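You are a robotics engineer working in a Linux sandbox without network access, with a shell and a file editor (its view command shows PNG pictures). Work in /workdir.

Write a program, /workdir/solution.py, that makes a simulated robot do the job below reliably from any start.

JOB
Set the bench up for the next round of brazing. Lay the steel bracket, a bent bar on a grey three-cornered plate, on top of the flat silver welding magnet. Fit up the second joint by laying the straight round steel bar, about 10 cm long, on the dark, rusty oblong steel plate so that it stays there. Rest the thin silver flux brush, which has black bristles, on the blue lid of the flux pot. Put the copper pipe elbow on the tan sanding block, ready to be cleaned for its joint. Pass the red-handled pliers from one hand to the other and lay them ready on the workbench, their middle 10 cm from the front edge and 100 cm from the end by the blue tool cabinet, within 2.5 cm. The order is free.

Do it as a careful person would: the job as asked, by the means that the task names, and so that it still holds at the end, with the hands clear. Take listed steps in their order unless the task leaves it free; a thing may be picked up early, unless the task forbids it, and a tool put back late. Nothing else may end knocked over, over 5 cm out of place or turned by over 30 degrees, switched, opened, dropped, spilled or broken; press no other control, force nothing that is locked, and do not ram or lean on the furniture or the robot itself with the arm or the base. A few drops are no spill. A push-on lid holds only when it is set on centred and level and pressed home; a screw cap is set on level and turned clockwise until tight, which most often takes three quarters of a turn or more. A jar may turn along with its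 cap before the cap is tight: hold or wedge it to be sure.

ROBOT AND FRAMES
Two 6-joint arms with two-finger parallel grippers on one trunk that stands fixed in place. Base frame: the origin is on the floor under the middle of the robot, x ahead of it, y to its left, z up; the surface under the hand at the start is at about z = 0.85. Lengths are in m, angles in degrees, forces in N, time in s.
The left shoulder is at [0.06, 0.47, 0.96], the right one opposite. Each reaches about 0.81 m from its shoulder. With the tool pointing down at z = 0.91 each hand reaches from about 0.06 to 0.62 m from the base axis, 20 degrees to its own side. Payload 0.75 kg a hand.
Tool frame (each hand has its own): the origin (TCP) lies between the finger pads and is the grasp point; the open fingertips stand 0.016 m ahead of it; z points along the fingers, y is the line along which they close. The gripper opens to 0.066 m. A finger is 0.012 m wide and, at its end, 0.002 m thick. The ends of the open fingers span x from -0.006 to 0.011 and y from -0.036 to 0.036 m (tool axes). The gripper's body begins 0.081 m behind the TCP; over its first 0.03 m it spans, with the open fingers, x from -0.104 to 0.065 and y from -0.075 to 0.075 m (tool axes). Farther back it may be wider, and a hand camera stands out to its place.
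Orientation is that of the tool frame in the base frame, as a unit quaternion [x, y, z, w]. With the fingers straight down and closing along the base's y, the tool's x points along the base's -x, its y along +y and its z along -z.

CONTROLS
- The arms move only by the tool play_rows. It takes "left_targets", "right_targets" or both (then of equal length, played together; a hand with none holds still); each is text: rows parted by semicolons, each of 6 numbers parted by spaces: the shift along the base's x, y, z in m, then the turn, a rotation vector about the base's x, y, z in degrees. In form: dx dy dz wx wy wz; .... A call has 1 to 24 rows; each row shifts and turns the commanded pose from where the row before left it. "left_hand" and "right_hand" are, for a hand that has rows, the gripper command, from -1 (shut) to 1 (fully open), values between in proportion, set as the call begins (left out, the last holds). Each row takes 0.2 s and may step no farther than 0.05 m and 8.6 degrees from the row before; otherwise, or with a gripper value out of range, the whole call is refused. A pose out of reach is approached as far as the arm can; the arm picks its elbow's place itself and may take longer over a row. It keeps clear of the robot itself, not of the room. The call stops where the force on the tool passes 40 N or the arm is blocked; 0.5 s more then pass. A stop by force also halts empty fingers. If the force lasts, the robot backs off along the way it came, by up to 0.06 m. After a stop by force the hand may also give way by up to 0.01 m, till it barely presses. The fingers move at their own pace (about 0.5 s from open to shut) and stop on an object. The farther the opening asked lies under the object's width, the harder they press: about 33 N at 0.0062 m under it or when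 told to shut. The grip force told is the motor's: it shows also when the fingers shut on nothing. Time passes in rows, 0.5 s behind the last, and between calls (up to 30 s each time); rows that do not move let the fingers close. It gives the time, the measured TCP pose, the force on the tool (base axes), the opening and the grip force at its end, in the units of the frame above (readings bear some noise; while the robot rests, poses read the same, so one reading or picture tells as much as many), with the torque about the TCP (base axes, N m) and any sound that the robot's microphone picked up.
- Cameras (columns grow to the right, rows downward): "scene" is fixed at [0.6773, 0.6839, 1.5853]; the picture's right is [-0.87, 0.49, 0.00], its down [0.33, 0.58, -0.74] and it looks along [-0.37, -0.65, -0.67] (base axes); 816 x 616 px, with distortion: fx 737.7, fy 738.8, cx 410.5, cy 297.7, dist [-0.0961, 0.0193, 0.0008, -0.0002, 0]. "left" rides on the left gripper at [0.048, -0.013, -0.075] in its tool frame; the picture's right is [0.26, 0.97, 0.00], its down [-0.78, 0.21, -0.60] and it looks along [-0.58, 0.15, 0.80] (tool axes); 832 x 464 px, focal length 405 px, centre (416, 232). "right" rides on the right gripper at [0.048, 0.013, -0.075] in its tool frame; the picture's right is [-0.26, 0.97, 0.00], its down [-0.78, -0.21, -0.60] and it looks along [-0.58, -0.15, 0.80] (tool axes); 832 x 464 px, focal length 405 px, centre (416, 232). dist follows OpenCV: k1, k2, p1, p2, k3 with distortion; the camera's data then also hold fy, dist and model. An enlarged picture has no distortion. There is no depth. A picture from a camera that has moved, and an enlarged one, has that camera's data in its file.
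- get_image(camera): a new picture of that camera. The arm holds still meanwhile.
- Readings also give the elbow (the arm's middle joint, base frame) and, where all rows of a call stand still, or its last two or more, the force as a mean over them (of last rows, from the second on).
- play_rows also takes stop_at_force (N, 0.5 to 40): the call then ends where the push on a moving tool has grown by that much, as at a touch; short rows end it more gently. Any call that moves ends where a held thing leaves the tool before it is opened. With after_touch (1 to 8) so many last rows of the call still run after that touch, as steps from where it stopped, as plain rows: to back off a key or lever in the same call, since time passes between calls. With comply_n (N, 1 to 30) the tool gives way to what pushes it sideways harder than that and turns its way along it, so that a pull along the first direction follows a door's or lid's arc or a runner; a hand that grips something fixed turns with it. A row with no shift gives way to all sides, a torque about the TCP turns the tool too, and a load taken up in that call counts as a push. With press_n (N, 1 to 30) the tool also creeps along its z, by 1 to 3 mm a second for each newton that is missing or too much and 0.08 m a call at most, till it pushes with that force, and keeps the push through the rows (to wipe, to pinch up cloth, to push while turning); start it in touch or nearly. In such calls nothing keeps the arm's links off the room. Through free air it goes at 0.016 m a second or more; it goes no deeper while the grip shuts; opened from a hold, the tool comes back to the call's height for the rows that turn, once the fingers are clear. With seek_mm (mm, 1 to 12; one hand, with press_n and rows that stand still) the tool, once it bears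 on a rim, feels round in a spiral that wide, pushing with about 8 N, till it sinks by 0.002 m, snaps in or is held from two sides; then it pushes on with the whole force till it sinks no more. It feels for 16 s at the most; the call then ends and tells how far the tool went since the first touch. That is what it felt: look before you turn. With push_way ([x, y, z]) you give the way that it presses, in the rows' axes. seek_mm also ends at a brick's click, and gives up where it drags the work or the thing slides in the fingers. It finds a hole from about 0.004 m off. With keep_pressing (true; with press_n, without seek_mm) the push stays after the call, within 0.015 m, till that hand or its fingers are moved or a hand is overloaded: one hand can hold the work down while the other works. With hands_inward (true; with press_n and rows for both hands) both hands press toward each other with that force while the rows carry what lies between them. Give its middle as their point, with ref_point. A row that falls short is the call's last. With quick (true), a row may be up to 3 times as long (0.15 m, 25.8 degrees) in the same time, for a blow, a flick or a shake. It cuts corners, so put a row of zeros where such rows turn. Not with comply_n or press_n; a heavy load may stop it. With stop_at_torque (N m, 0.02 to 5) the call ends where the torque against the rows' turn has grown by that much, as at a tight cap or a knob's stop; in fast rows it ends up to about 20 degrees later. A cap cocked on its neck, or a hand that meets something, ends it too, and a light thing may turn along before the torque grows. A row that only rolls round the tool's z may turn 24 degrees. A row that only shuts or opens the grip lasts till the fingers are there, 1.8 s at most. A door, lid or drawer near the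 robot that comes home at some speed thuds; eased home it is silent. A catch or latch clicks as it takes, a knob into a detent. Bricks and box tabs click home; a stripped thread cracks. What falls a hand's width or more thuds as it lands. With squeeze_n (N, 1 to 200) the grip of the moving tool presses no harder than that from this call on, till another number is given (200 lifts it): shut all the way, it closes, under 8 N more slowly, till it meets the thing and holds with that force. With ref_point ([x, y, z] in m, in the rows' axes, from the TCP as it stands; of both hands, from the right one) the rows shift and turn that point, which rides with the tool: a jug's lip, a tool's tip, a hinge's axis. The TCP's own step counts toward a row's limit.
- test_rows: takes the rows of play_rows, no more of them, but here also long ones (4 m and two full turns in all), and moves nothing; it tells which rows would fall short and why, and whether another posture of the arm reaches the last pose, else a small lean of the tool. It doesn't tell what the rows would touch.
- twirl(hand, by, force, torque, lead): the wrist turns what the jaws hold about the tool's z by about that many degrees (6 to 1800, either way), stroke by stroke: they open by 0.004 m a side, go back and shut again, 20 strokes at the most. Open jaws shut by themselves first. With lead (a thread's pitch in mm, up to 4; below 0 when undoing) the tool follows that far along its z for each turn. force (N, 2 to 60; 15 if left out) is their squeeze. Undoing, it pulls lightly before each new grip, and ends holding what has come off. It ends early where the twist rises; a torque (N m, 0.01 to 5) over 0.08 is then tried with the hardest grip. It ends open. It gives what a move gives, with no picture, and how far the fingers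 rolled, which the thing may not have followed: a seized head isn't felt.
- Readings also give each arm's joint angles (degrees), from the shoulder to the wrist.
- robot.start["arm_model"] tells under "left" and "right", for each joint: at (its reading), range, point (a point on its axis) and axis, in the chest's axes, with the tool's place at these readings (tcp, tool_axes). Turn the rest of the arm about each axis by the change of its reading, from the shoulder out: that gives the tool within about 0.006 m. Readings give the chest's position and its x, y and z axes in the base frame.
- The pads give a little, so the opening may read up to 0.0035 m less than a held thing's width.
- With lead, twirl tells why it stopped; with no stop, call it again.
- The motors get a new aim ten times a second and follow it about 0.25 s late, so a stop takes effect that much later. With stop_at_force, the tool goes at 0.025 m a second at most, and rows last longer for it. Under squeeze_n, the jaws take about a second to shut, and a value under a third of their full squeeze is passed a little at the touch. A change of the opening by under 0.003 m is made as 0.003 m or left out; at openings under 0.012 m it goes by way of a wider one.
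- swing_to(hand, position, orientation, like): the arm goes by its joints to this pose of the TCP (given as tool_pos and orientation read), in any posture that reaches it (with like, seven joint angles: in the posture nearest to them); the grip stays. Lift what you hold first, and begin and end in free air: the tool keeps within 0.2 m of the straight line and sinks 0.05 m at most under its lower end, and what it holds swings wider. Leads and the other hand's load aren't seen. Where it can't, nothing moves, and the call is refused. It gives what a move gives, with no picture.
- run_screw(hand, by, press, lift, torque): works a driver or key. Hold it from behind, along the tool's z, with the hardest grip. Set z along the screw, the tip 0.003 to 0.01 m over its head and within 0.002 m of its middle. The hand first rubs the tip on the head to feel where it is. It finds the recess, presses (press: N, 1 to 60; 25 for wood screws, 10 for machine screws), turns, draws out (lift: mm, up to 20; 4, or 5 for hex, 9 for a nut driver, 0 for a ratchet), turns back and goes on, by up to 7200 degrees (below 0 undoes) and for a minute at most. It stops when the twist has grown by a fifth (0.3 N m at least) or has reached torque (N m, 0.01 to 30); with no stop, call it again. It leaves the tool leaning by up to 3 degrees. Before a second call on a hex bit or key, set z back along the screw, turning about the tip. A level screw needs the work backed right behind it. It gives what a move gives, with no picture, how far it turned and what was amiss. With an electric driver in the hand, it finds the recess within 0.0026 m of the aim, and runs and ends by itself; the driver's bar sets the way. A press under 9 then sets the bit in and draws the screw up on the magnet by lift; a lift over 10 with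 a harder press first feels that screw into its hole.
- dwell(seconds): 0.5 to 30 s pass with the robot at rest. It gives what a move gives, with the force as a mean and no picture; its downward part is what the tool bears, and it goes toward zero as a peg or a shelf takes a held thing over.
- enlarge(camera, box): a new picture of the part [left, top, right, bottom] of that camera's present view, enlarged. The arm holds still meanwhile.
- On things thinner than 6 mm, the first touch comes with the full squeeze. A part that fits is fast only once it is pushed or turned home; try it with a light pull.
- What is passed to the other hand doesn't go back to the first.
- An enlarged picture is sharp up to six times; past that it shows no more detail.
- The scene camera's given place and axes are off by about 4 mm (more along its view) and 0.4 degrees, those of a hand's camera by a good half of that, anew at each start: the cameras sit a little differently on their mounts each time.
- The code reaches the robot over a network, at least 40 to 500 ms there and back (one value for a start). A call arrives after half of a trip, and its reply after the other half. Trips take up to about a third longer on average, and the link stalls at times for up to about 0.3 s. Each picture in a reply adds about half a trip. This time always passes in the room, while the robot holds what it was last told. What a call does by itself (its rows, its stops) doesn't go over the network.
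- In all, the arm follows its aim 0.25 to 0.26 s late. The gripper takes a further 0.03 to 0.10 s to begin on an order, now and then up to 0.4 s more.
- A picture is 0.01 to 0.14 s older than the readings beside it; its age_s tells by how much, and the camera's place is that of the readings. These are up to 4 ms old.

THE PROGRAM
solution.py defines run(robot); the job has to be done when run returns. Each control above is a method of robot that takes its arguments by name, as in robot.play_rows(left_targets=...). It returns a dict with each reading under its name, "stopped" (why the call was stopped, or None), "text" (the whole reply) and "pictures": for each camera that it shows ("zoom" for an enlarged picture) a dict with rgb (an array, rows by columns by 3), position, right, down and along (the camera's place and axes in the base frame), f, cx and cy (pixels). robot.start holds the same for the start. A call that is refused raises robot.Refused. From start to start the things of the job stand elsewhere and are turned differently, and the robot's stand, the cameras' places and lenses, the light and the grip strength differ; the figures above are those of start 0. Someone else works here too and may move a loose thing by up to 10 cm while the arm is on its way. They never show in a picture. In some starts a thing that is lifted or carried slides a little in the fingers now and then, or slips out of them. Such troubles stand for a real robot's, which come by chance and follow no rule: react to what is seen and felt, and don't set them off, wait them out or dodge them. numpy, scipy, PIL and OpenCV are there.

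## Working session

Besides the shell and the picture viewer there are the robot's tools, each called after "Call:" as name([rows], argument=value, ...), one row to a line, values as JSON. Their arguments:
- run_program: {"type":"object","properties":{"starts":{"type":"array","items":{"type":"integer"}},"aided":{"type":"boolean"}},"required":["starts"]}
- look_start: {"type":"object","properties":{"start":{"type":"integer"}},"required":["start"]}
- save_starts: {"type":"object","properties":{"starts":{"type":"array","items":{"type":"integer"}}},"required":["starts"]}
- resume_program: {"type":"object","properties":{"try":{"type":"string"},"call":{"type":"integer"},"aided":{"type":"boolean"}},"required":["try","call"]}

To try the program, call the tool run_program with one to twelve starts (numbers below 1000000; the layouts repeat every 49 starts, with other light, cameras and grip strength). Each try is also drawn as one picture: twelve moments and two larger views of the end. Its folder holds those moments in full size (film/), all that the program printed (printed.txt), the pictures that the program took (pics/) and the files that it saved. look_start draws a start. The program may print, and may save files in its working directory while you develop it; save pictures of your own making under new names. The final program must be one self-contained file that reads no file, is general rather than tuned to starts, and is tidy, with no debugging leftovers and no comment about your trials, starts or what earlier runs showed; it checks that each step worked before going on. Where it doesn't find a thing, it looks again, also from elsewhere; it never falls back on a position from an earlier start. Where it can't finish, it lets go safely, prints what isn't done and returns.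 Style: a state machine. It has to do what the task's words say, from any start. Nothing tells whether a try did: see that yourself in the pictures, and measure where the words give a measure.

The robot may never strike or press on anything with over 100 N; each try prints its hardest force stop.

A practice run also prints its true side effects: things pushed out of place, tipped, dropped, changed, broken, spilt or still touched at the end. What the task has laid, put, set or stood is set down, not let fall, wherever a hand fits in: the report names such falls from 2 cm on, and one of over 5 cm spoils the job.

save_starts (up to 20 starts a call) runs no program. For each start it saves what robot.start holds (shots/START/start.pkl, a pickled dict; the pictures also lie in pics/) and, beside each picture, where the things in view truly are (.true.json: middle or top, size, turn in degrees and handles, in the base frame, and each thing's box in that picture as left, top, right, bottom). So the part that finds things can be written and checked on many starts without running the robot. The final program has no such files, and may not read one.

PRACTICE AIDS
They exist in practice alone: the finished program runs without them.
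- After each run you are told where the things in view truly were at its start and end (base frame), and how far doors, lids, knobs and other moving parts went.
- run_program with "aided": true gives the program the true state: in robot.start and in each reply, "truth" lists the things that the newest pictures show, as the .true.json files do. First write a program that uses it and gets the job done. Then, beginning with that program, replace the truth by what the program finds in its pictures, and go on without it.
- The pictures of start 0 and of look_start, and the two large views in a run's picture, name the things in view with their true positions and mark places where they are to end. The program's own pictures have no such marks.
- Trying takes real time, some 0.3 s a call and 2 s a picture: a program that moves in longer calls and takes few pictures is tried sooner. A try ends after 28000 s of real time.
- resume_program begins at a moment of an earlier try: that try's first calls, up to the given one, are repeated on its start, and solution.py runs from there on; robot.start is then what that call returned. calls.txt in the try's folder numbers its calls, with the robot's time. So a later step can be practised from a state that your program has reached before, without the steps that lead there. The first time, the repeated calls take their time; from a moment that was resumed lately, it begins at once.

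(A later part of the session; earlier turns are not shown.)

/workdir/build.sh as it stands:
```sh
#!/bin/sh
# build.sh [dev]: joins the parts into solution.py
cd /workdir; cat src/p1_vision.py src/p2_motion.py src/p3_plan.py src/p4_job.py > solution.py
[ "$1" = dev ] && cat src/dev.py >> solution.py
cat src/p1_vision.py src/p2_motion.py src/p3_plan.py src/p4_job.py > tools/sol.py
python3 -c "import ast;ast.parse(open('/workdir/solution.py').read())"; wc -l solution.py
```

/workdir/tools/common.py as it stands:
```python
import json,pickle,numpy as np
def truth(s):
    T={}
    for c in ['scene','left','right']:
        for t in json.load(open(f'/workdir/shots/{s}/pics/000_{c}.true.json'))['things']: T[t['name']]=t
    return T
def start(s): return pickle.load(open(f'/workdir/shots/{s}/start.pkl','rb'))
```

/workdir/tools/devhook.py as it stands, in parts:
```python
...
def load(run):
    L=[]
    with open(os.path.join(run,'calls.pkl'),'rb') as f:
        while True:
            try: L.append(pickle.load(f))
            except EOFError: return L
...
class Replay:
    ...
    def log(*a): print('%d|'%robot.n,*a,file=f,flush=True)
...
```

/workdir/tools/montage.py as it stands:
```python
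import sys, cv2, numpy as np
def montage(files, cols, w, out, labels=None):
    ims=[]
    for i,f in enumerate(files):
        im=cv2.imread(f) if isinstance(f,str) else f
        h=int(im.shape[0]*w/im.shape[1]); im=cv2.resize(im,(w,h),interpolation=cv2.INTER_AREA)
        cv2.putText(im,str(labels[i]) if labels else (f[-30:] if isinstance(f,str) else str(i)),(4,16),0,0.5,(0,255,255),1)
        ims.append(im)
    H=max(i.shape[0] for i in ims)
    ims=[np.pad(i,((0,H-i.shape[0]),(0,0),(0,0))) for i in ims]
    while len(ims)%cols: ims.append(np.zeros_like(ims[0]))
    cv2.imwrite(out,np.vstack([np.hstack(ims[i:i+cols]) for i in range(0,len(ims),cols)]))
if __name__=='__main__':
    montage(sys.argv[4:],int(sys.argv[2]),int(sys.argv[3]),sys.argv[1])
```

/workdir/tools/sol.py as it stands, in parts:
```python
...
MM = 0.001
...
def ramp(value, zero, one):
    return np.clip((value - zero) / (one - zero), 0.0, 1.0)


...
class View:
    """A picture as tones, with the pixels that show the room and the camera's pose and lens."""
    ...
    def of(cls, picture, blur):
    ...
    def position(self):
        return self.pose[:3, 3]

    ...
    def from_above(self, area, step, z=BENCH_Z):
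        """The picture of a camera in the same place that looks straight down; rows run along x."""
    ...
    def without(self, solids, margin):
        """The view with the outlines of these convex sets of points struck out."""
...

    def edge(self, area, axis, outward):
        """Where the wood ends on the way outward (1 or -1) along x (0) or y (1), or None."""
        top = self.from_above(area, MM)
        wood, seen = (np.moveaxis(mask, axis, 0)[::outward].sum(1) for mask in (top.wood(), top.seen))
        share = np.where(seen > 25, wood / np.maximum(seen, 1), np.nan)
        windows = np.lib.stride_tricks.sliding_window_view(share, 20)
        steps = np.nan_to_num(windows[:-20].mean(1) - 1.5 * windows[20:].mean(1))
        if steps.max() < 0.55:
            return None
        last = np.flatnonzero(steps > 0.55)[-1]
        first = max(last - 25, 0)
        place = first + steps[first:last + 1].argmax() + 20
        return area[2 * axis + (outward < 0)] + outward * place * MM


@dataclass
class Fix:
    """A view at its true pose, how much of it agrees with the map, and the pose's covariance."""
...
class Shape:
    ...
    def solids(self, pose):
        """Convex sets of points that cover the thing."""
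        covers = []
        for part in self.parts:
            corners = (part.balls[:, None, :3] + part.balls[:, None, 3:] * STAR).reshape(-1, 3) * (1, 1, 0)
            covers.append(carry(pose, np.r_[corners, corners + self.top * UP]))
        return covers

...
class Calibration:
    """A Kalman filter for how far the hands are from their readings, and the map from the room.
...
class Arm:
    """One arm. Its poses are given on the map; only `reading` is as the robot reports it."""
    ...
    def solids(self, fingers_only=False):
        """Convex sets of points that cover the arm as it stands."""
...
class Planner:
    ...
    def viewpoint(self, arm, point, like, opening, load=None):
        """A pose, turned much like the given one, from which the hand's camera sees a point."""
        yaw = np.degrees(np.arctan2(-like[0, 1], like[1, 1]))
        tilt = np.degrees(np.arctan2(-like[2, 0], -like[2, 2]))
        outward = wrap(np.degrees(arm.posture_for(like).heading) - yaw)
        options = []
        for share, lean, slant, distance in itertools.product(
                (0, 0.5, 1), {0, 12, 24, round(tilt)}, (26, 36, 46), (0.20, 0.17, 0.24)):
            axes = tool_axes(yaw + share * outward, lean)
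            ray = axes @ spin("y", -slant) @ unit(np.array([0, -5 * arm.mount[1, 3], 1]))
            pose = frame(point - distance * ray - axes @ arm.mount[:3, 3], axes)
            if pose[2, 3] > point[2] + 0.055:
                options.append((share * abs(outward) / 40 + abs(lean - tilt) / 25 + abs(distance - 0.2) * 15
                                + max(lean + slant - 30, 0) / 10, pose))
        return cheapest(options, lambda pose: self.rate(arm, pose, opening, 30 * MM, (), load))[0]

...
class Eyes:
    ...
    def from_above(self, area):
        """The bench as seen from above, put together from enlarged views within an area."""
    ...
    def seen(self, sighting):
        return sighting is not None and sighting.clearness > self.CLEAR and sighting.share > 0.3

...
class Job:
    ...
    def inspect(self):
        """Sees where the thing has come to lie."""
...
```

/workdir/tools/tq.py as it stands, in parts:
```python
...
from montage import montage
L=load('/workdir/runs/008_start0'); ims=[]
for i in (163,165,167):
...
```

```bash
cd /workdir && python3 tools/montage.py view/m.png 2 800 runs/008_start0/pics/161_left.png runs/008_start0/pics/163_left.png runs/008_start0/pics/165_left.png runs/008_start0/pics/167_left.png; python3 - <<'E'
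import sys; sys.path.insert(0,'tools')
from common import *
import collections
for s in range(40):
    T=truth(s); w=T['workbench top']['top']
    print(s, np.round(w,3), [(k,np.round(np.array(v.get('centre',v.get('top')))[:2]-w[:2],2).tolist()) for k,v in T.items() if k not in ('workbench top',) and (np.array(v.get('centre',v.get('top')))[1]-w[1]>0.5)]) if s<12 else None
print(collections.Counter(k for s in range(40) for k in truth(s)))
E
```

```text
0 [ 0.65 -0.05  0.85] []
1 [ 0.6  -0.1   0.85] []
2 [ 0.6  -0.05  0.85] []
3 [ 0.6  -0.15  0.85] []
4 [ 0.6  -0.1   0.85] []
5 [ 0.6  -0.1   0.85] []
6 [0.65 0.05 0.85] []
7 [ 0.6  -0.1   0.85] []
8 [0.6  0.   0.85] []
9 [ 0.65 -0.1   0.85] []
10 [0.6  0.   0.85] []
11 [ 0.6  -0.1   0.85] []
Counter({'brazed steel bracket': 40, 'welding magnet top': 40, 'round steel bar': 40, 'rusty steel plate': 40, 'flux brush': 40, 'flux pot lid': 40, 'copper elbow': 40, 'sanding block': 40, 'pliers': 40, 'workbench top': 40, 'flux pot': 40, 'welding magnet': 39, 'short bar offcut': 29, 'steel strip': 27, 'fire brick': 16, 'gas knob': 11, 'gas cylinder': 5, 'brass brazing rod': 1})[ WARN:0@0.006] global loadsave.cpp:275 findDecoder imread_('runs/008_start0/pics/161_left.png'): can't open/read file: check file path/integrity
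Traceback (most recent call last):
  File "/workdir/tools/montage.py", line 14, in <module>
    montage(sys.argv[4:],int(sys.argv[2]),int(sys.argv[3]),sys.argv[1])
    ~~~~~~~^^^^^^^^^^^^^^^^^^^^^^^^^^^^^^^^^^^^^^^^^^^^^^^^^^^^^^^^^^^^
  File "/workdir/tools/montage.py", line 6, in montage
    h=int(im.shape[0]*w/im.shape[1]); im=cv2.resize(im,(w,h),interpolation=cv2.INTER_AREA)
          ^^^^^^^^
AttributeError: 'NoneType' object has no attribute 'shape'
```

View /workdir/view/m.png

```text
The path /workdir/view/m.png does not exist. Please provide a valid path.
```

```bash
cd /workdir && python3 - <<'E'
import sys; sys.path.insert(0,'tools')
from devhook import load
from montage import montage
L=load('runs/008_start0')
ims=[L[i][2]['pictures']['left']['rgb'][...,::-1].copy() for i in (161,163,165,167)]
montage(ims,2,800,'view/m.png')
E
ls runs/007_start27/ runs/006_start1; python3 - <<'E'
import pickle
for r in ('007_start27','006_start1','006_start6'):
    L=pickle.load(open(f'/workdir/runs/{r}/log.pkl','rb')); print(r,[l[0] for l in L if 'pictures' in l[2] and l[2]['pictures']][-16:])
E
```

```text
runs/006_start1:
calls.txt
dbg.txt
film
film.png
log.pkl
pics
printed.txt
solution.py

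runs/007_start27/:
T.pkl
calls.txt
dbg.txt
film
film.png
log.pkl
pics
printed.txt
solution.py
007_start27 ['enlarge:round steel bar', 'enlarge:flux brush', 'enlarge:copper elbow', 'enlarge:sanding block', 'enlarge:rusty steel plate', 'enlarge:flux pot lid', 'enlarge:brazed steel bracket', 'enlarge:pliers', 'enlarge:welding magnet', 'enlarge:front', 'enlarge:front', 'enlarge:side', 'get_image:end', 'get_image:end', 'get_image:end', 'get_image:end']
006_start1 ['get_image:flux brush', 'get_image:flux brush', 'get_image:copper elbow', 'get_image:copper elbow', 'get_image:sanding block', 'get_image:sanding block', 'get_image:rusty steel plate', 'get_image:rusty steel plate', 'get_image:flux pot lid', 'get_image:flux pot lid', 'get_image:brazed steel bracket', 'get_image:brazed steel bracket', 'get_image:pliers', 'get_image:pliers', 'get_image:welding magnet', 'get_image:welding magnet']
006_start6 ['get_image:round steel bar', 'get_image:flux brush', 'get_image:flux brush', 'get_image:copper elbow', 'get_image:copper elbow', 'get_image:sanding block', 'get_image:sanding block', 'get_image:rusty steel plate', 'get_image:rusty steel plate', 'get_image:flux pot lid', 'get_image:flux pot lid', 'get_image:brazed steel bracket', 'get_image:brazed steel bracket', 'get_image:pliers', 'get_image:pliers', 'get_image:welding magnet']
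```

View /workdir/view/m.png

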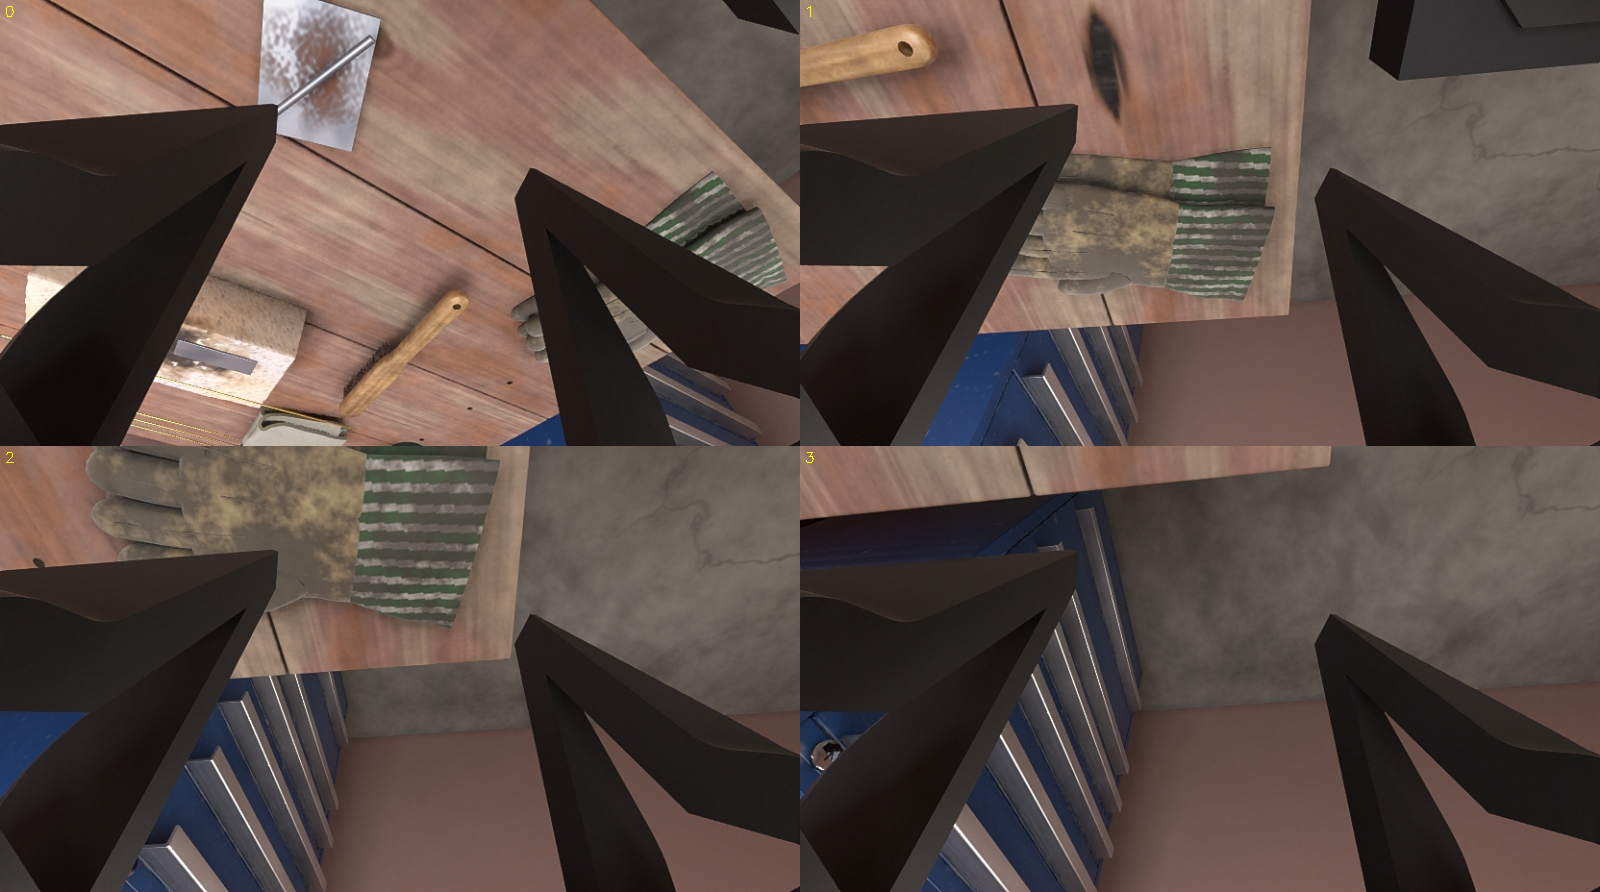

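```bash
cd /workdir && sed -i 's/arm\.mount\[/arm.camera.pose[/g' src/p3_plan.py && ./build.sh dev && cat > /tmp/e.py <<'E'
import sys,pickle; sys.path.insert(0,'/workdir/tools')
from sol import *
from devhook import load
from montage import montage
L=load('/workdir/runs/008_start0')
P=[L[i][2]['pictures']['left'] for i in (163,165,167)]
L2=pickle.load(open('/workdir/runs/007_start27/log.pkl','rb'))
P+=[l[2]['pictures']['left'] for l in L2 if l[0]=='get_image:end']
ims=[]
for p in P:
    v=View.of(p,1.0); logs=np.log(cv2.GaussianBlur(p["rgb"].astype(np.float32),(0,0),1)+4)
    v.tone=np.dstack([logs[...,1],logs[...,0]-logs[...,1],logs[...,1]-logs[...,2]])
    top=v.from_above((.15,.55,.55,1.15),MM); t=top.tone
    rgb=np.exp(np.dstack([t[...,0]-t[...,2],t[...,0],t[...,0]+t[...,1]]))
    red=np.repeat(((t[...,1:2]+.1)*600).clip(0,255),3,2)
    ims+=[(rgb*top.seen[...,None]).clip(0,255).astype(np.uint8),(red*top.seen[...,None]).astype(np.uint8)]
    print(v.position.round(3))
montage(ims,4,400,'/workdir/view/m.png')
E
python3 /tmp/e.py
```

```text
1666 solution.py
[0.316 0.5   1.134]
[0.324 0.649 1.13 ]
[0.325 0.802 1.132]
[0.281 0.562 1.157]
[0.288 0.472 1.186]
[0.301 0.586 1.22 ]
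[0.281 0.691 1.164]
```

View /workdir/view/m.png

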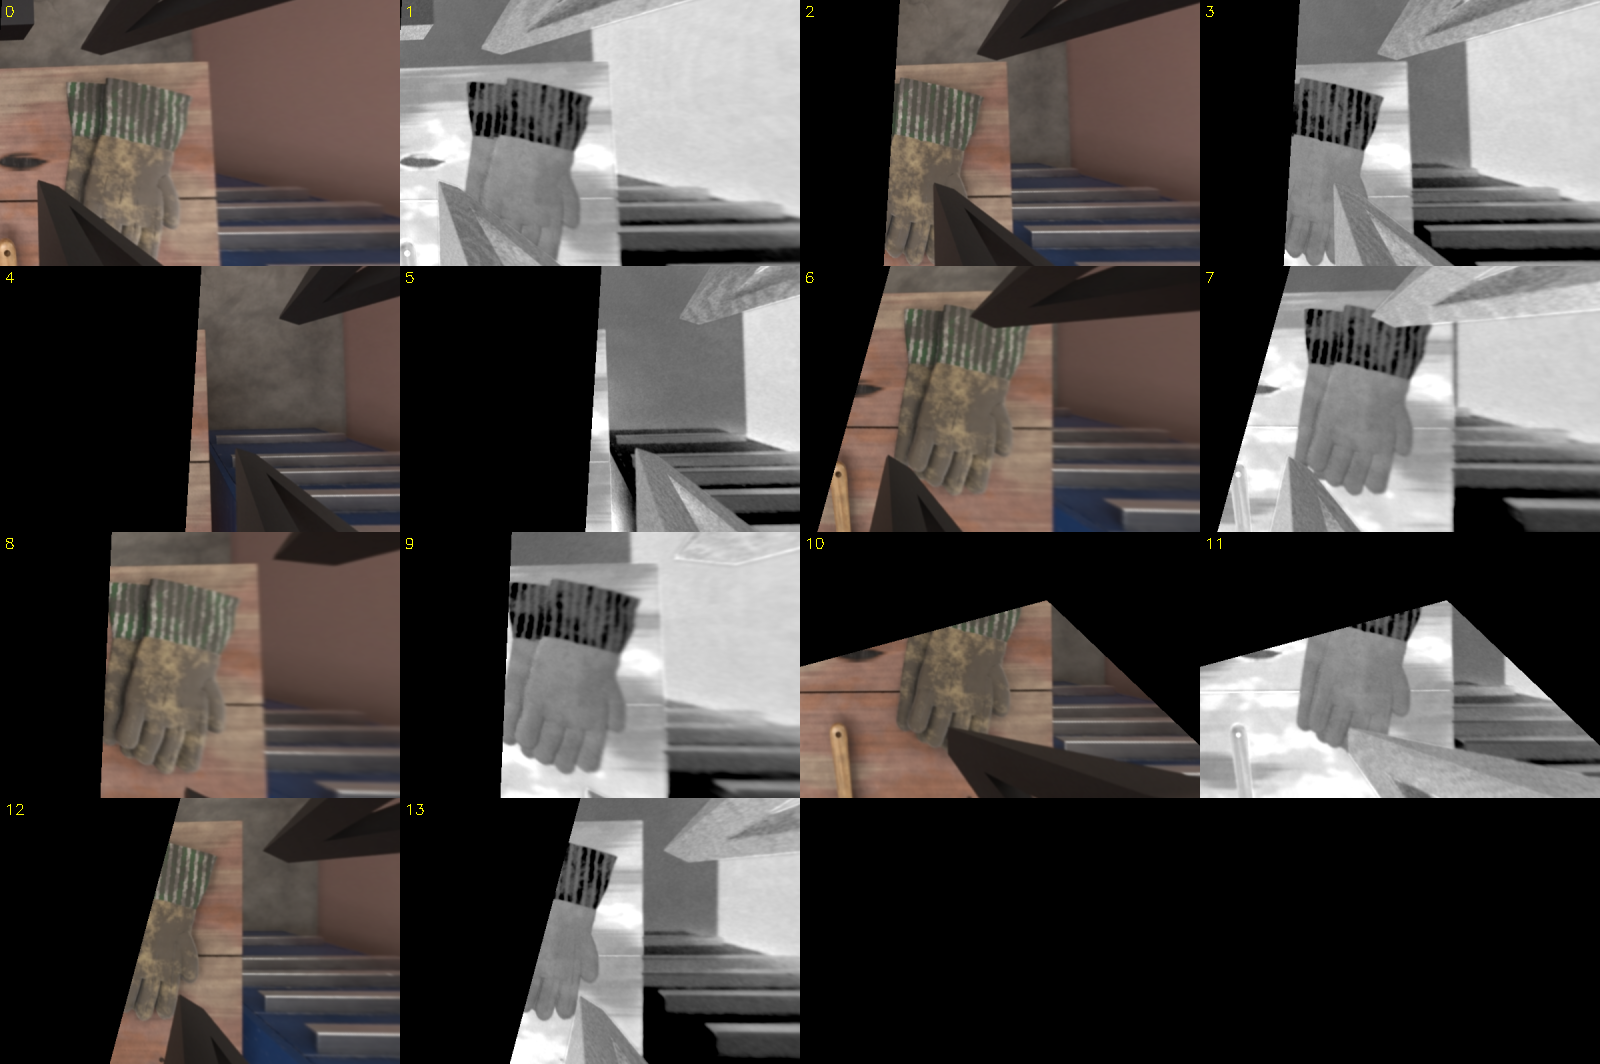

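```bash
cd /workdir && python3 - <<'E'
import re
p='src/p1_vision.py'; s=open(p).read()
a=s.index('    def edge(self, area, axis, outward):'); b=s.index('@dataclass\nclass Fix:')
s=s[:a]+'''    def edge(self, area, axis, outward):
        """Where the wood ends in a long straight line on the way along x (0) or y (1), or None."""
        top = self.from_above(area, MM)
        red, seen = (np.moveaxis(image, axis, 1).copy() for image in (top.tone[..., 1], top.seen))
        drop = cv2.filter2D(red, -1, outward * np.float32([[1, 1, 1, 1, 0, -1, -1, -1, -1]]) / 4)
        known = cv2.erode(seen, np.ones((1, 9), np.uint8), borderValue=0)
        votes = ((ramp(drop, 0.02, 0.08) + drop.clip(0, 0.2)) * known).astype(np.float32)
        shares = []
        for slope in np.radians(np.arange(-4, 4.1, 0.5)):
            shear = np.float32([[1, slope, -slope * len(red) / 2], [0, 1, 0]])
            total, count = (cv2.warpAffine(image, shear, red.shape[::-1]).sum(0) for image in (votes, known))
            shares.append(total / np.maximum(count, 110))
        shares = np.max(shares, 0)
        return area[2 * axis] + (shares.argmax() + 0.5) * MM if shares.max() > 0.85 else None


'''+s[b:]
open(p,'w').write(s)
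E
./build.sh dev; cat > /tmp/e.py <<'E'
import sys,pickle; sys.path.insert(0,'/workdir/tools')
import sol,inspect
from sol import *
from devhook import load
from common import *
src=inspect.getsource(View.edge).replace('return area[2 * axis] + (shares.argmax() + 0.5) * MM if shares.max() > 0.85 else None','k=shares.argmax(); return round(area[2*axis]+(k+.5)*MM,4), round(float(shares.max()),2), round(float(np.where(abs(np.arange(len(shares))-k)>10,shares,0).max()),2)')
import textwrap; exec(textwrap.dedent(src),sol.__dict__); View.edge=sol.edge
L=load('/workdir/runs/008_start0')
P=[(.25,L[i][2]['pictures']['left']) for i in (161,163,165,167)]
L2=pickle.load(open('/workdir/runs/007_start27/log.pkl','rb'))
P+=[(truth(27)['workbench top']['top'][0]-.4,l[2]['pictures']['left']) for l in L2 if l[0]=='get_image:end']
print(truth(27)['workbench top']['top'])
for f,p in P:
    v=View.of(p,1.0); y=v.position[1]
    print(v.position.round(3), v.edge((f+.01,f+.19,y-.03,y+.25),1,1))
for s in range(40):
    v=View.of(start(s)['pictures']['scene'],.6); print(s,truth(s)['workbench top']['top'][0]-.4,v.edge((.12,.40,-.45,.0),0,-1),end=' | ')
E
python3 /tmp/e.py
```

```text
1667 solution.py
[0.6, 0.0, 0.85]
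[0.288 0.328 1.137] (np.float64(0.3457), 0.4, 0.38)
[0.316 0.5   1.134] (np.float64(0.6539), 0.86, 0.45)
[0.324 0.649 1.13 ] (np.float64(0.8643), 1.15, 0.51)
[0.325 0.802 1.132] (np.float64(0.862), 1.1, 0.15)
[0.281 0.562 1.157] (np.float64(0.7072), 0.91, 0.46)
[0.288 0.472 1.186] (np.float64(0.716), 0.85, 0.0)
[0.301 0.586 1.22 ] (np.float64(0.7089), 0.73, 0.33)
[0.281 0.691 1.164] (np.float64(0.9143), 1.15, 0.48)
0 0.25 (np.float64(0.2515), 0.85, 0.84) | 1 0.19999999999999996 (np.float64(0.1915), 1.07, 0.45) | 2 0.19999999999999996 (np.float64(0.1915), 0.72, 0.36) | 3 0.19999999999999996 (np.float64(0.1985), 1.15, 0.41) | 4 0.19999999999999996 (np.float64(0.1985), 1.15, 0.61) | 5 0.19999999999999996 (np.float64(0.1935), 0.7, 0.51) | 6 0.25 (np.float64(0.2545), 0.81, 0.43) | 7 0.19999999999999996 (np.float64(0.2005), 1.14, 0.39) | 8 0.19999999999999996 (np.float64(0.1955), 1.13, 0.36) | 9 0.25 (np.float64(0.1815), 1.03, 0.95) | 10 0.19999999999999996 (np.float64(0.1875), 1.15, 0.71) | 11 0.19999999999999996 (np.float64(0.1935), 0.94, 0.94) | 12 0.19999999999999996 (np.float64(0.1935), 1.19, 0.69) | 13 0.19999999999999996 (np.float64(0.3915), 0.69, 0.63) | 14 0.19999999999999996 (np.float64(0.1915), 1.12, 1.03) | 15 0.19999999999999996 (np.float64(0.1935), 1.18, 0.3) | 16 0.19999999999999996 (np.float64(0.1825), 1.14, 1.03) | 17 0.19999999999999996 (np.float64(0.1965), 0.88, 0.49) | 18 0.25 (np.float64(0.1965), 1.01, 0.74) | 19 0.19999999999999996 (np.float64(0.1995), 1.16, 0.38) | 20 0.19999999999999996 (np.float64(0.1825), 1.14, 0.49) | 21 0.19999999999999996 (np.float64(0.1845), 1.18, 0.65) | 22 0.19999999999999996 (np.float64(0.1865), 1.1, 0.63) | 23 0.19999999999999996 (np.float64(0.1905), 1.11, 0.5) | 24 0.19999999999999996 (np.float64(0.1945), 0.99, 0.56) | 25 0.25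 (np.float64(0.1985), 0.85, 0.51) | 26 0.19999999999999996 (np.float64(0.1885), 1.18, 0.81) | 27 0.19999999999999996 (np.float64(0.1795), 1.14, 0.62) | 28 0.25 (np.float64(0.1855), 0.97, 0.63) | 29 0.19999999999999996 (np.float64(0.2005), 1.19, 0.52) | 30 0.25 (np.float64(0.1805), 0.65, 0.64) | 31 0.19999999999999996 (np.float64(0.3925), 0.78, 0.58) | 32 0.19999999999999996 (np.float64(0.1995), 1.09, 0.97) | 33 0.19999999999999996 (np.float64(0.3965), 1.03, 1.03) | 34 0.19999999999999996 (np.float64(0.1945), 1.14, 0.52) | 35 0.19999999999999996 (np.float64(0.2025), 0.84, 0.75) | 36 0.19999999999999996 (np.float64(0.1905), 0.92, 0.84) | 37 0.19999999999999996 (np.float64(0.2005), 0.81, 0.7) | 38 0.19999999999999996 (np.float64(0.1895), 0.56, 0.51) | 39 0.19999999999999996 (np.float64(0.1955), 1.11, 0.42) | 
```

```bash
cd /workdir && python3 - <<'E'
p='src/p1_vision.py'; s=open(p).read()
a=s.index('        drop = cv2.filter2D(red, -1, outward'); b=s.index('        shares = []\n        for slope')
s=s[:a]+'''        side = np.float32([[1, 1, 1, 1, 0, 0, 0, 0, 0]]) / 4
        within, beyond = (cv2.filter2D(red, -1, side[:, ::way].copy()) for way in (outward, -outward))
        known = cv2.erode(seen, np.ones_like(side, np.uint8), borderValue=0)
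        drop = within - beyond
        votes = (ramp(drop, 0.02, 0.08) + drop.clip(0, 0.2)) * ramp(within, -0.16, -0.12) * known
'''+s[b:]
open(p,'w').write(s)
E
./build.sh dev; cat > /tmp/e.py <<'E'
import sys,pickle; sys.path.insert(0,'/workdir/tools')
import sol,inspect
from sol import *
from devhook import load
from common import *
src=inspect.getsource(View.edge).replace('return area[2 * axis] + (shares.argmax() + 0.5) * MM if shares.max() > 0.85 else None','k=shares.argmax(); return "%.4f %.2f %.2f"%(area[2*axis]+(k+.5)*MM, shares.max(), np.where(abs(np.arange(len(shares))-k)>10,shares,0).max())')
import textwrap; exec(textwrap.dedent(src),sol.__dict__); View.edge=sol.edge
L=load('/workdir/runs/008_start0')
P=[(.25,L[i][2]['pictures']['left']) for i in (161,163,165,167)]
L2=pickle.load(open('/workdir/runs/007_start27/log.pkl','rb'))
P+=[(truth(27)['workbench top']['top'][0]-.4,l[2]['pictures']['left']) for l in L2 if l[0]=='get_image:end']
for f,p in P:
    v=View.of(p,1.0); y=v.position[1]
    e=v.edge((f+.01,f+.14,y-.03,y+.25),1,1); y=float(e.split()[0])
    print(v.position.round(3),e, v.edge((f-.04,f+.04,y+.01,y+.13),0,-1))
for s in range(40):
    R=start(s); cal=Calibration(np.array(R['pictures']['scene']['position'])); arms=[Arm(None,h,R,cal) for h in('left','right')]
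    v=View.of(R['pictures']['scene'],.6).without([x for a in arms for x in a.solids()],7); print(s,'%.2f'%(truth(s)['workbench top']['top'][0]-.4),v.edge((.12,.40,-.45,.3),0,-1),end=' | ')
E
python3 /tmp/e.py
```

```text
1669 solution.py
[0.288 0.328 1.137] 0.3387 0.22 0.14 0.2595 0.15 0.10
[0.316 0.5   1.134] 0.6539 0.99 0.07 0.2465 1.00 0.05
[0.324 0.649 1.13 ] 0.8633 1.15 0.51 0.2185 0.01 0.00
[0.325 0.802 1.132] 0.8610 1.07 0.01 0.2135 0.02 0.01
[0.281 0.562 1.157] 0.7092 1.00 0.06 0.1885 0.99 0.06
[0.288 0.472 1.186] 0.7170 0.63 0.00 0.1995 0.83 0.03
[0.301 0.586 1.22 ] 0.7129 0.30 0.15 0.1605 0.00 0.00
[0.281 0.691 1.164] 0.9143 1.15 0.02 0.2165 0.05 0.05
0 0.25 0.1895 1.06 0.92 | 1 0.20 0.1895 1.07 0.49 | 2 0.20 0.1925 1.09 0.95 | 3 0.20 0.1985 1.16 0.40 | 4 0.20 0.1975 1.14 0.38 | 5 0.20 0.1925 1.15 0.91 | 6 0.25 0.1895 1.11 0.87 | 7 0.20 0.2025 1.15 0.35 | 8 0.20 0.1955 1.18 0.60 | 9 0.25 0.1825 1.03 0.84 | 10 0.20 0.1865 1.15 0.68 | 11 0.20 0.1905 1.14 0.84 | 12 0.20 0.1945 1.18 0.48 | 13 0.20 0.1785 1.14 1.03 | 14 0.20 0.1905 1.11 0.94 | 15 0.20 0.1935 1.19 0.28 | 16 0.20 0.1825 1.13 0.91 | 17 0.20 0.1965 1.19 0.61 | 18 0.25 0.1955 0.97 0.55 | 19 0.20 0.1995 1.17 0.37 | 20 0.20 0.1815 1.14 0.48 | 21 0.20 0.1855 1.15 0.69 | 22 0.20 0.1865 1.14 0.64 | 23 0.20 0.1905 1.19 0.59 | 24 0.20 0.1895 1.12 0.61 | 25 0.25 0.2005 0.82 0.55 | 26 0.20 0.1875 1.16 1.09 | 27 0.20 0.1785 1.15 0.61 | 28 0.25 0.1855 0.94 0.55 | 29 0.20 0.2005 1.19 0.37 | 30 0.25 0.1815 0.80 0.61 | 31 0.20 0.1905 1.11 0.86 | 32 0.20 0.1995 1.13 0.87 | 33 0.20 0.1865 1.09 1.07 | 34 0.20 0.1915 1.13 0.73 | 35 0.20 0.1905 1.12 1.03 | 36 0.20 0.1885 1.12 0.88 | 37 0.20 0.1995 1.11 1.09 | 38 0.20 0.1945 1.06 0.78 | 39 0.20 0.1945 1.11 0.48 | 
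```

```bash
cd /workdir && cat > /tmp/e2.py <<'E'
import sys,pickle; sys.path.insert(0,'/workdir/tools')
from sol import *
from common import *
from montage import montage
ims=[]
for s in (0,9,16,27,30,25):
    v=View.of(start(s)['pictures']['scene'],.6); top=v.from_above((.12,.36,-.45,.35),MM); t=top.tone
    rgb=np.exp(np.dstack([t[...,0]-t[...,2]-.11,t[...,0],t[...,0]+t[...,1]+.25])+4.85)
    red=np.repeat(((t[...,1:2]+.3)*600).clip(0,255),3,2)
    ims+=[rgb.clip(0,255).astype(np.uint8),red.astype(np.uint8)]
    f=truth(s)['workbench top']['top'][0]-.4
    print(s,f,[ (x,np.median(t[x-120,500:],0).round(2).tolist()) for x in range(int(f*1000)-40,int(f*1000)+30,10)])
montage(ims,2,800,'/workdir/view/m.png')
E
python3 /tmp/e2.py
```

```text
0 0.25 [(210, [-1.899999976158142, -0.05999999865889549, -0.10999999940395355]), (220, [-1.9199999570846558, -0.05999999865889549, -0.10999999940395355]), (230, [-1.4600000381469727, -0.11999999731779099, -0.009999999776482582]), (240, [-1.399999976158142, -0.11999999731779099, -0.009999999776482582]), (250, [-0.3499999940395355, -0.05999999865889549, 0.019999999552965164]), (260, [-0.009999999776482582, -0.03999999910593033, 0.009999999776482582]), (270, [0.03999999910593033, -0.05000000074505806, 0.009999999776482582])]
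9 0.25 [(210, [-1.850000023841858, -0.07999999821186066, -0.11999999731779099]), (220, [-1.8700000047683716, -0.07000000029802322, -0.10999999940395355]), (230, [-0.36000001430511475, -0.12999999523162842, -0.009999999776482582]), (240, [-0.36000001430511475, -0.11999999731779099, 0.009999999776482582]), (250, [0.05000000074505806, -0.029999999329447746, 0.019999999552965164]), (260, [-0.009999999776482582, 0.0, 0.019999999552965164]), (270, [-0.019999999552965164, 0.009999999776482582, 0.009999999776482582])]
16 0.19999999999999996 [(159, [-1.190000057220459, -0.17000000178813934, -0.10000000149011612]), (169, [-1.2699999809265137, -0.15000000596046448, -0.10000000149011612]), (179, [-1.2799999713897705, -0.1599999964237213, -0.07999999821186066]), (189, [-1.6299999952316284, -0.009999999776482582, -0.03999999910593033]), (199, [-1.2699999809265137, -0.10999999940395355, -0.019999999552965164]), (209, [-0.9900000095367432, -0.019999999552965164, 0.0]), (219, [-1.5099999904632568, -0.029999999329447746, -0.009999999776482582])]
27 0.19999999999999996 [(159, [-0.5299999713897705, -0.2199999988079071, -0.10999999940395355]), (169, [-0.5699999928474426, -0.2199999988079071, -0.11999999731779099]), (179, [-1.9900000095367432, -0.05000000074505806, -0.11999999731779099]), (189, [0.019999999552965164, -0.10999999940395355, -0.009999999776482582]), (199, [0.07999999821186066, -0.019999999552965164, 0.009999999776482582]), (209, [0.10999999940395355, -0.009999999776482582, 0.009999999776482582]), (219, [0.09000000357627869, 0.009999999776482582, 0.0])]
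30 0.25 [(210, [-1.8300000429153442, -0.07999999821186066, -0.11999999731779099]), (220, [-1.8600000143051147, -0.07999999821186066, -0.12999999523162842]), (230, [-1.9299999475479126, -0.05000000074505806, -0.07999999821186066]), (240, [-0.1599999964237213, -0.09000000357627869, 0.009999999776482582]), (250, [0.029999999329447746, -0.0, 0.019999999552965164]), (260, [0.05999999865889549, -0.019999999552965164, 0.019999999552965164]), (270, [-0.009999999776482582, 0.009999999776482582, 0.009999999776482582])]
25 0.25 [(210, [-1.7300000190734863, -0.05999999865889549, -0.10000000149011612]), (220, [-1.7300000190734863, -0.07999999821186066, -0.10000000149011612]), (230, [-1.7699999809265137, -0.05999999865889549, -0.09000000357627869]), (240, [-1.5299999713897705, -0.09000000357627869, -0.03999999910593033]), (250, [-0.1599999964237213, -0.18000000715255737, -0.03999999910593033]), (260, [-0.07999999821186066, -0.10999999940395355, -0.009999999776482582]), (270, [-0.009999999776482582, -0.009999999776482582, 0.019999999552965164])]
```

View /workdir/view/m.png

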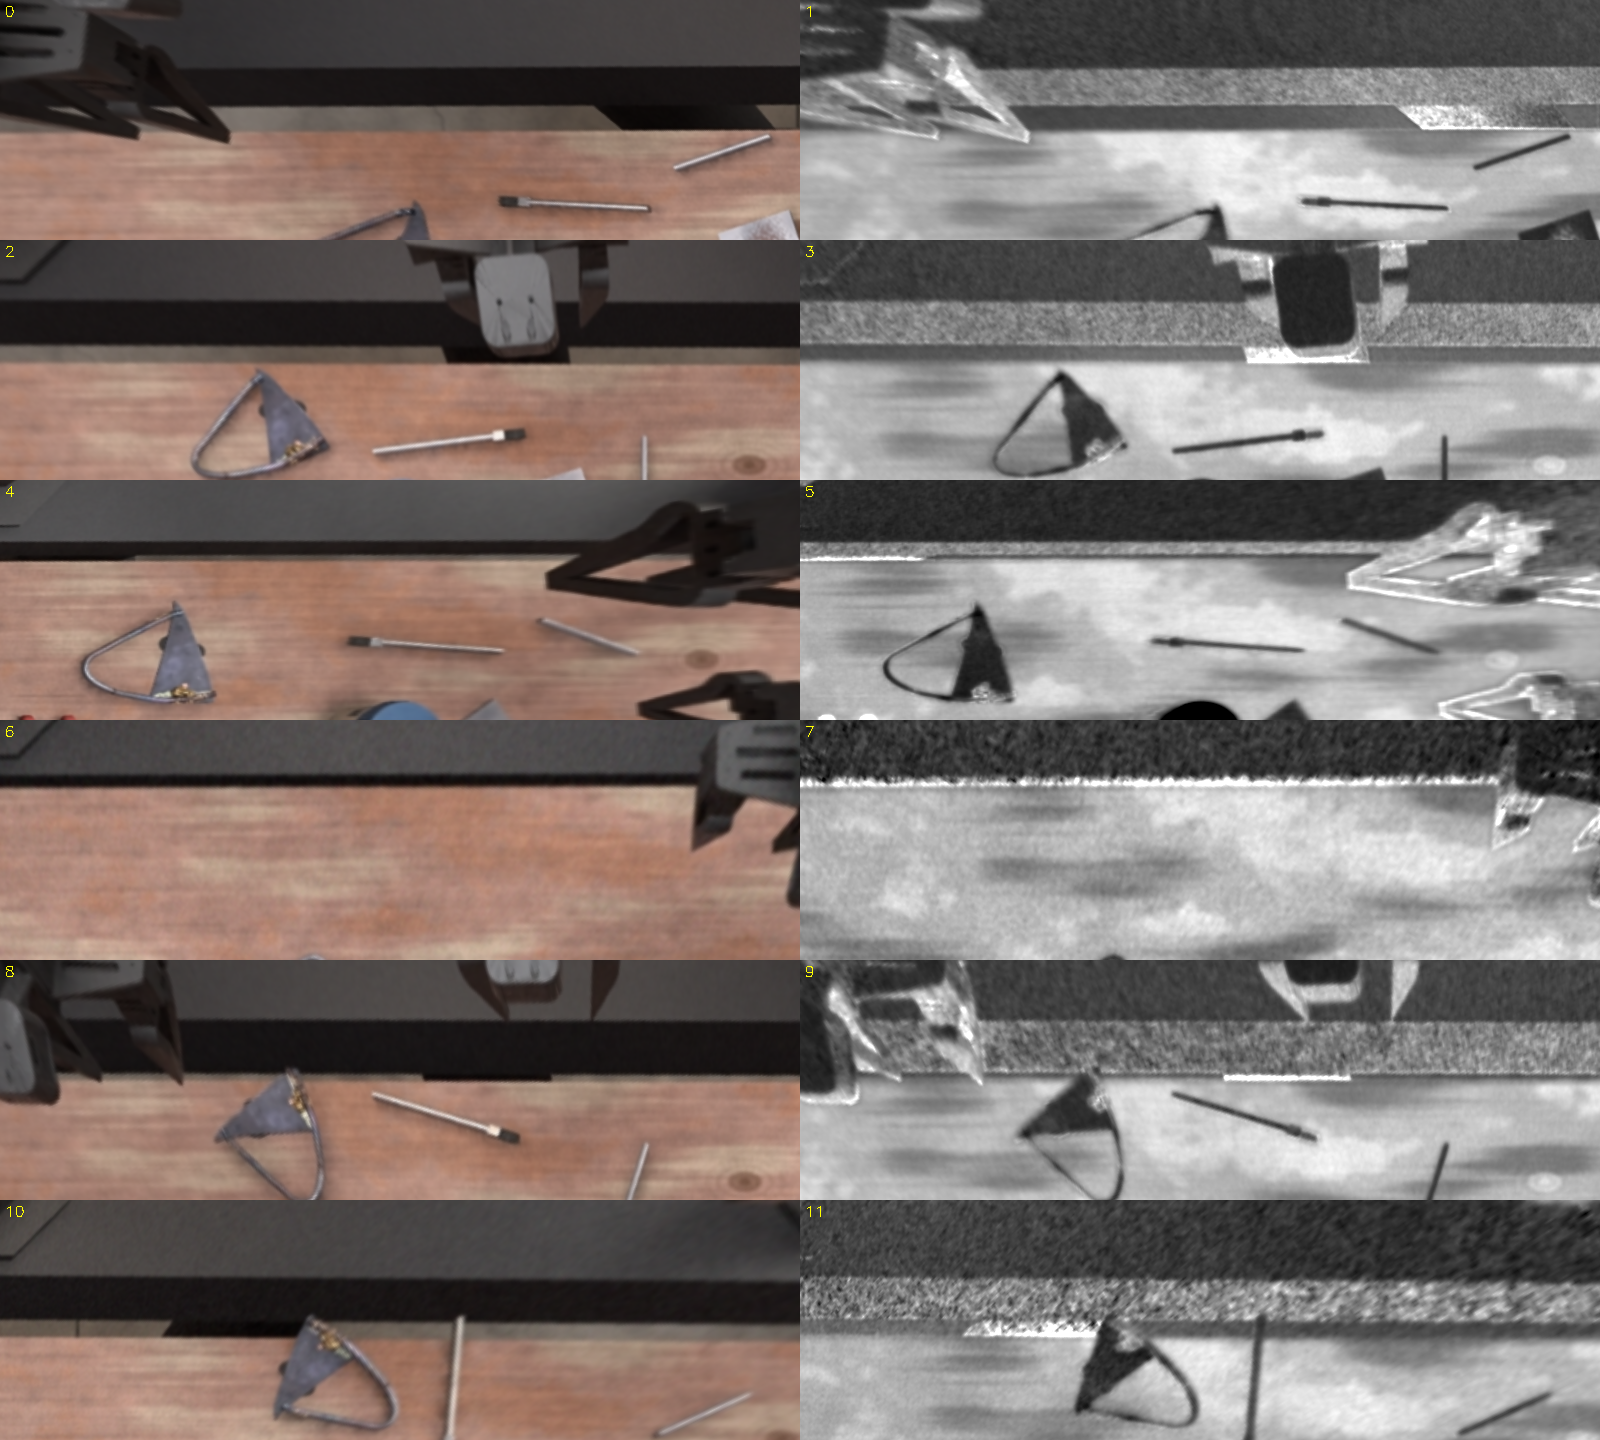

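```bash
cd /workdir && python3 - <<'E'
p='src/p1_vision.py'; s=open(p).read()
a=s.index('    def edge(self, area, axis, outward):'); b=s.index('@dataclass\nclass Fix:')
s=s[:a]+'''    def edge(self, area, axis, outward):
        """Where the wood ends in a long straight line on the way along x (0) or y (1), or None."""
        top = self.from_above(area, MM)
        glow, wood, seen = (np.moveaxis(np.float32(image), axis, 1)[:, ::outward].copy()
                            for image in (top.tone @ (1, 3, 0), top.wood(), top.seen))
        offsets = np.arange(-12, 13)[None]
        within, beyond = (offsets < 0) & (offsets > -5), offsets > 1
        drop = cv2.filter2D(glow, -1, within / 4) - cv2.dilate(glow, np.uint8(beyond))
        known = cv2.erode(seen, np.uint8(offsets > -5), borderValue=0)
        votes = known * cv2.filter2D(wood, -1, within / 4) * (ramp(drop, 0.05, 0.3) + drop.clip(0, 2) / 20)
        shares = []
        for slope in np.radians(np.arange(-4, 4.1, 0.5)):
            shear = np.float32([[1, slope, -slope * len(seen) / 2], [0, 1, 0]])
            total, count = (cv2.warpAffine(image, shear, seen.shape[::-1]).sum(0) for image in (votes, known))
            shares.append(total / np.maximum(count, 110))
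        shares = np.max(shares, 0)
        return area[2 * axis + (outward < 0)] + outward * shares.argmax() * MM if shares.max() > 0.7 else None


'''+s[b:]
open(p,'w').write(s)
E
./build.sh dev; python3 - <<'E'
s=open('/tmp/e.py').read()
s=s.replace("'return area[2 * axis] + (shares.argmax() + 0.5) * MM if shares.max() > 0.85 else None'","'return area[2 * axis + (outward < 0)] + outward * shares.argmax() * MM if shares.max() > 0.7 else None'").replace("area[2*axis]+(k+.5)*MM","area[2*axis+(outward<0)]+outward*k*MM").replace("(.12,.40,-.45,.3)","(.12,.36,-.45,.3)")
open('/tmp/e.py','w').write(s)
E
python3 /tmp/e.py
```

```text
1670 solution.py
[0.288 0.328 1.137] 0.5152 0.15 0.10 0.2510 1.03 0.00
[0.316 0.5   1.134] 0.6524 0.70 0.09 0.2480 1.03 0.02
[0.324 0.649 1.13 ] 0.8628 1.03 0.09 0.2230 0.24 0.14
[0.325 0.802 1.132] 0.8595 1.05 0.02 0.2330 0.01 0.00
[0.281 0.562 1.157] 0.7077 0.75 0.08 0.1890 1.03 0.01
[0.288 0.472 1.186] 0.4415 0.00 0.00 0.2400 0.00 0.00
[0.301 0.586 1.22 ] 0.7114 0.25 0.09 0.2400 0.00 0.00
[0.281 0.691 1.164] 0.9138 1.03 0.09 0.2370 0.03 0.00
0 0.25 0.2510 1.04 0.34 | 1 0.20 0.1970 0.89 0.26 | 2 0.20 0.2000 1.07 0.73 | 3 0.20 0.2060 1.03 0.23 | 4 0.20 0.2050 1.01 0.30 | 5 0.20 0.2010 1.05 0.70 | 6 0.25 0.2540 1.03 0.80 | 7 0.20 0.2100 1.04 0.25 | 8 0.20 0.2040 1.04 0.43 | 9 0.25 0.2440 1.02 0.79 | 10 0.20 0.1960 1.04 0.28 | 11 0.20 0.1990 1.05 0.41 | 12 0.20 0.2020 1.04 0.32 | 13 0.20 0.1950 1.06 0.81 | 14 0.20 0.1970 1.01 0.24 | 15 0.20 0.2010 1.04 0.22 | 16 0.20 0.2010 1.05 0.48 | 17 0.20 0.2040 1.04 0.42 | 18 0.25 0.2570 0.99 0.82 | 19 0.20 0.2060 1.05 0.30 | 20 0.20 0.1890 1.01 0.30 | 21 0.20 0.1930 1.03 0.32 | 22 0.20 0.1960 1.04 0.27 | 23 0.20 0.1980 1.05 0.33 | 24 0.20 0.2020 1.05 0.32 | 25 0.25 0.2590 0.90 0.41 | 26 0.20 0.1970 1.04 0.24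 | 27 0.20 0.1880 1.04 0.31 | 28 0.25 0.2490 1.01 0.65 | 29 0.20 0.2070 1.04 0.23 | 30 0.25 0.2400 0.97 0.36 | 31 0.20 0.1970 1.05 0.54 | 32 0.20 0.2050 1.05 0.45 | 33 0.20 0.1940 0.93 0.24 | 34 0.20 0.2010 1.04 0.30 | 35 0.20 0.2070 1.05 0.48 | 36 0.20 0.1980 1.04 0.58 | 37 0.20 0.2060 1.06 0.85 | 38 0.20 0.2020 1.05 0.44 | 39 0.20 0.2090 1.04 0.36 | /workdir/tools/sol.py:78: RuntimeWarning: overflow encountered in divide
  return np.clip((value - zero) / (one - zero), 0.0, 1.0)
```

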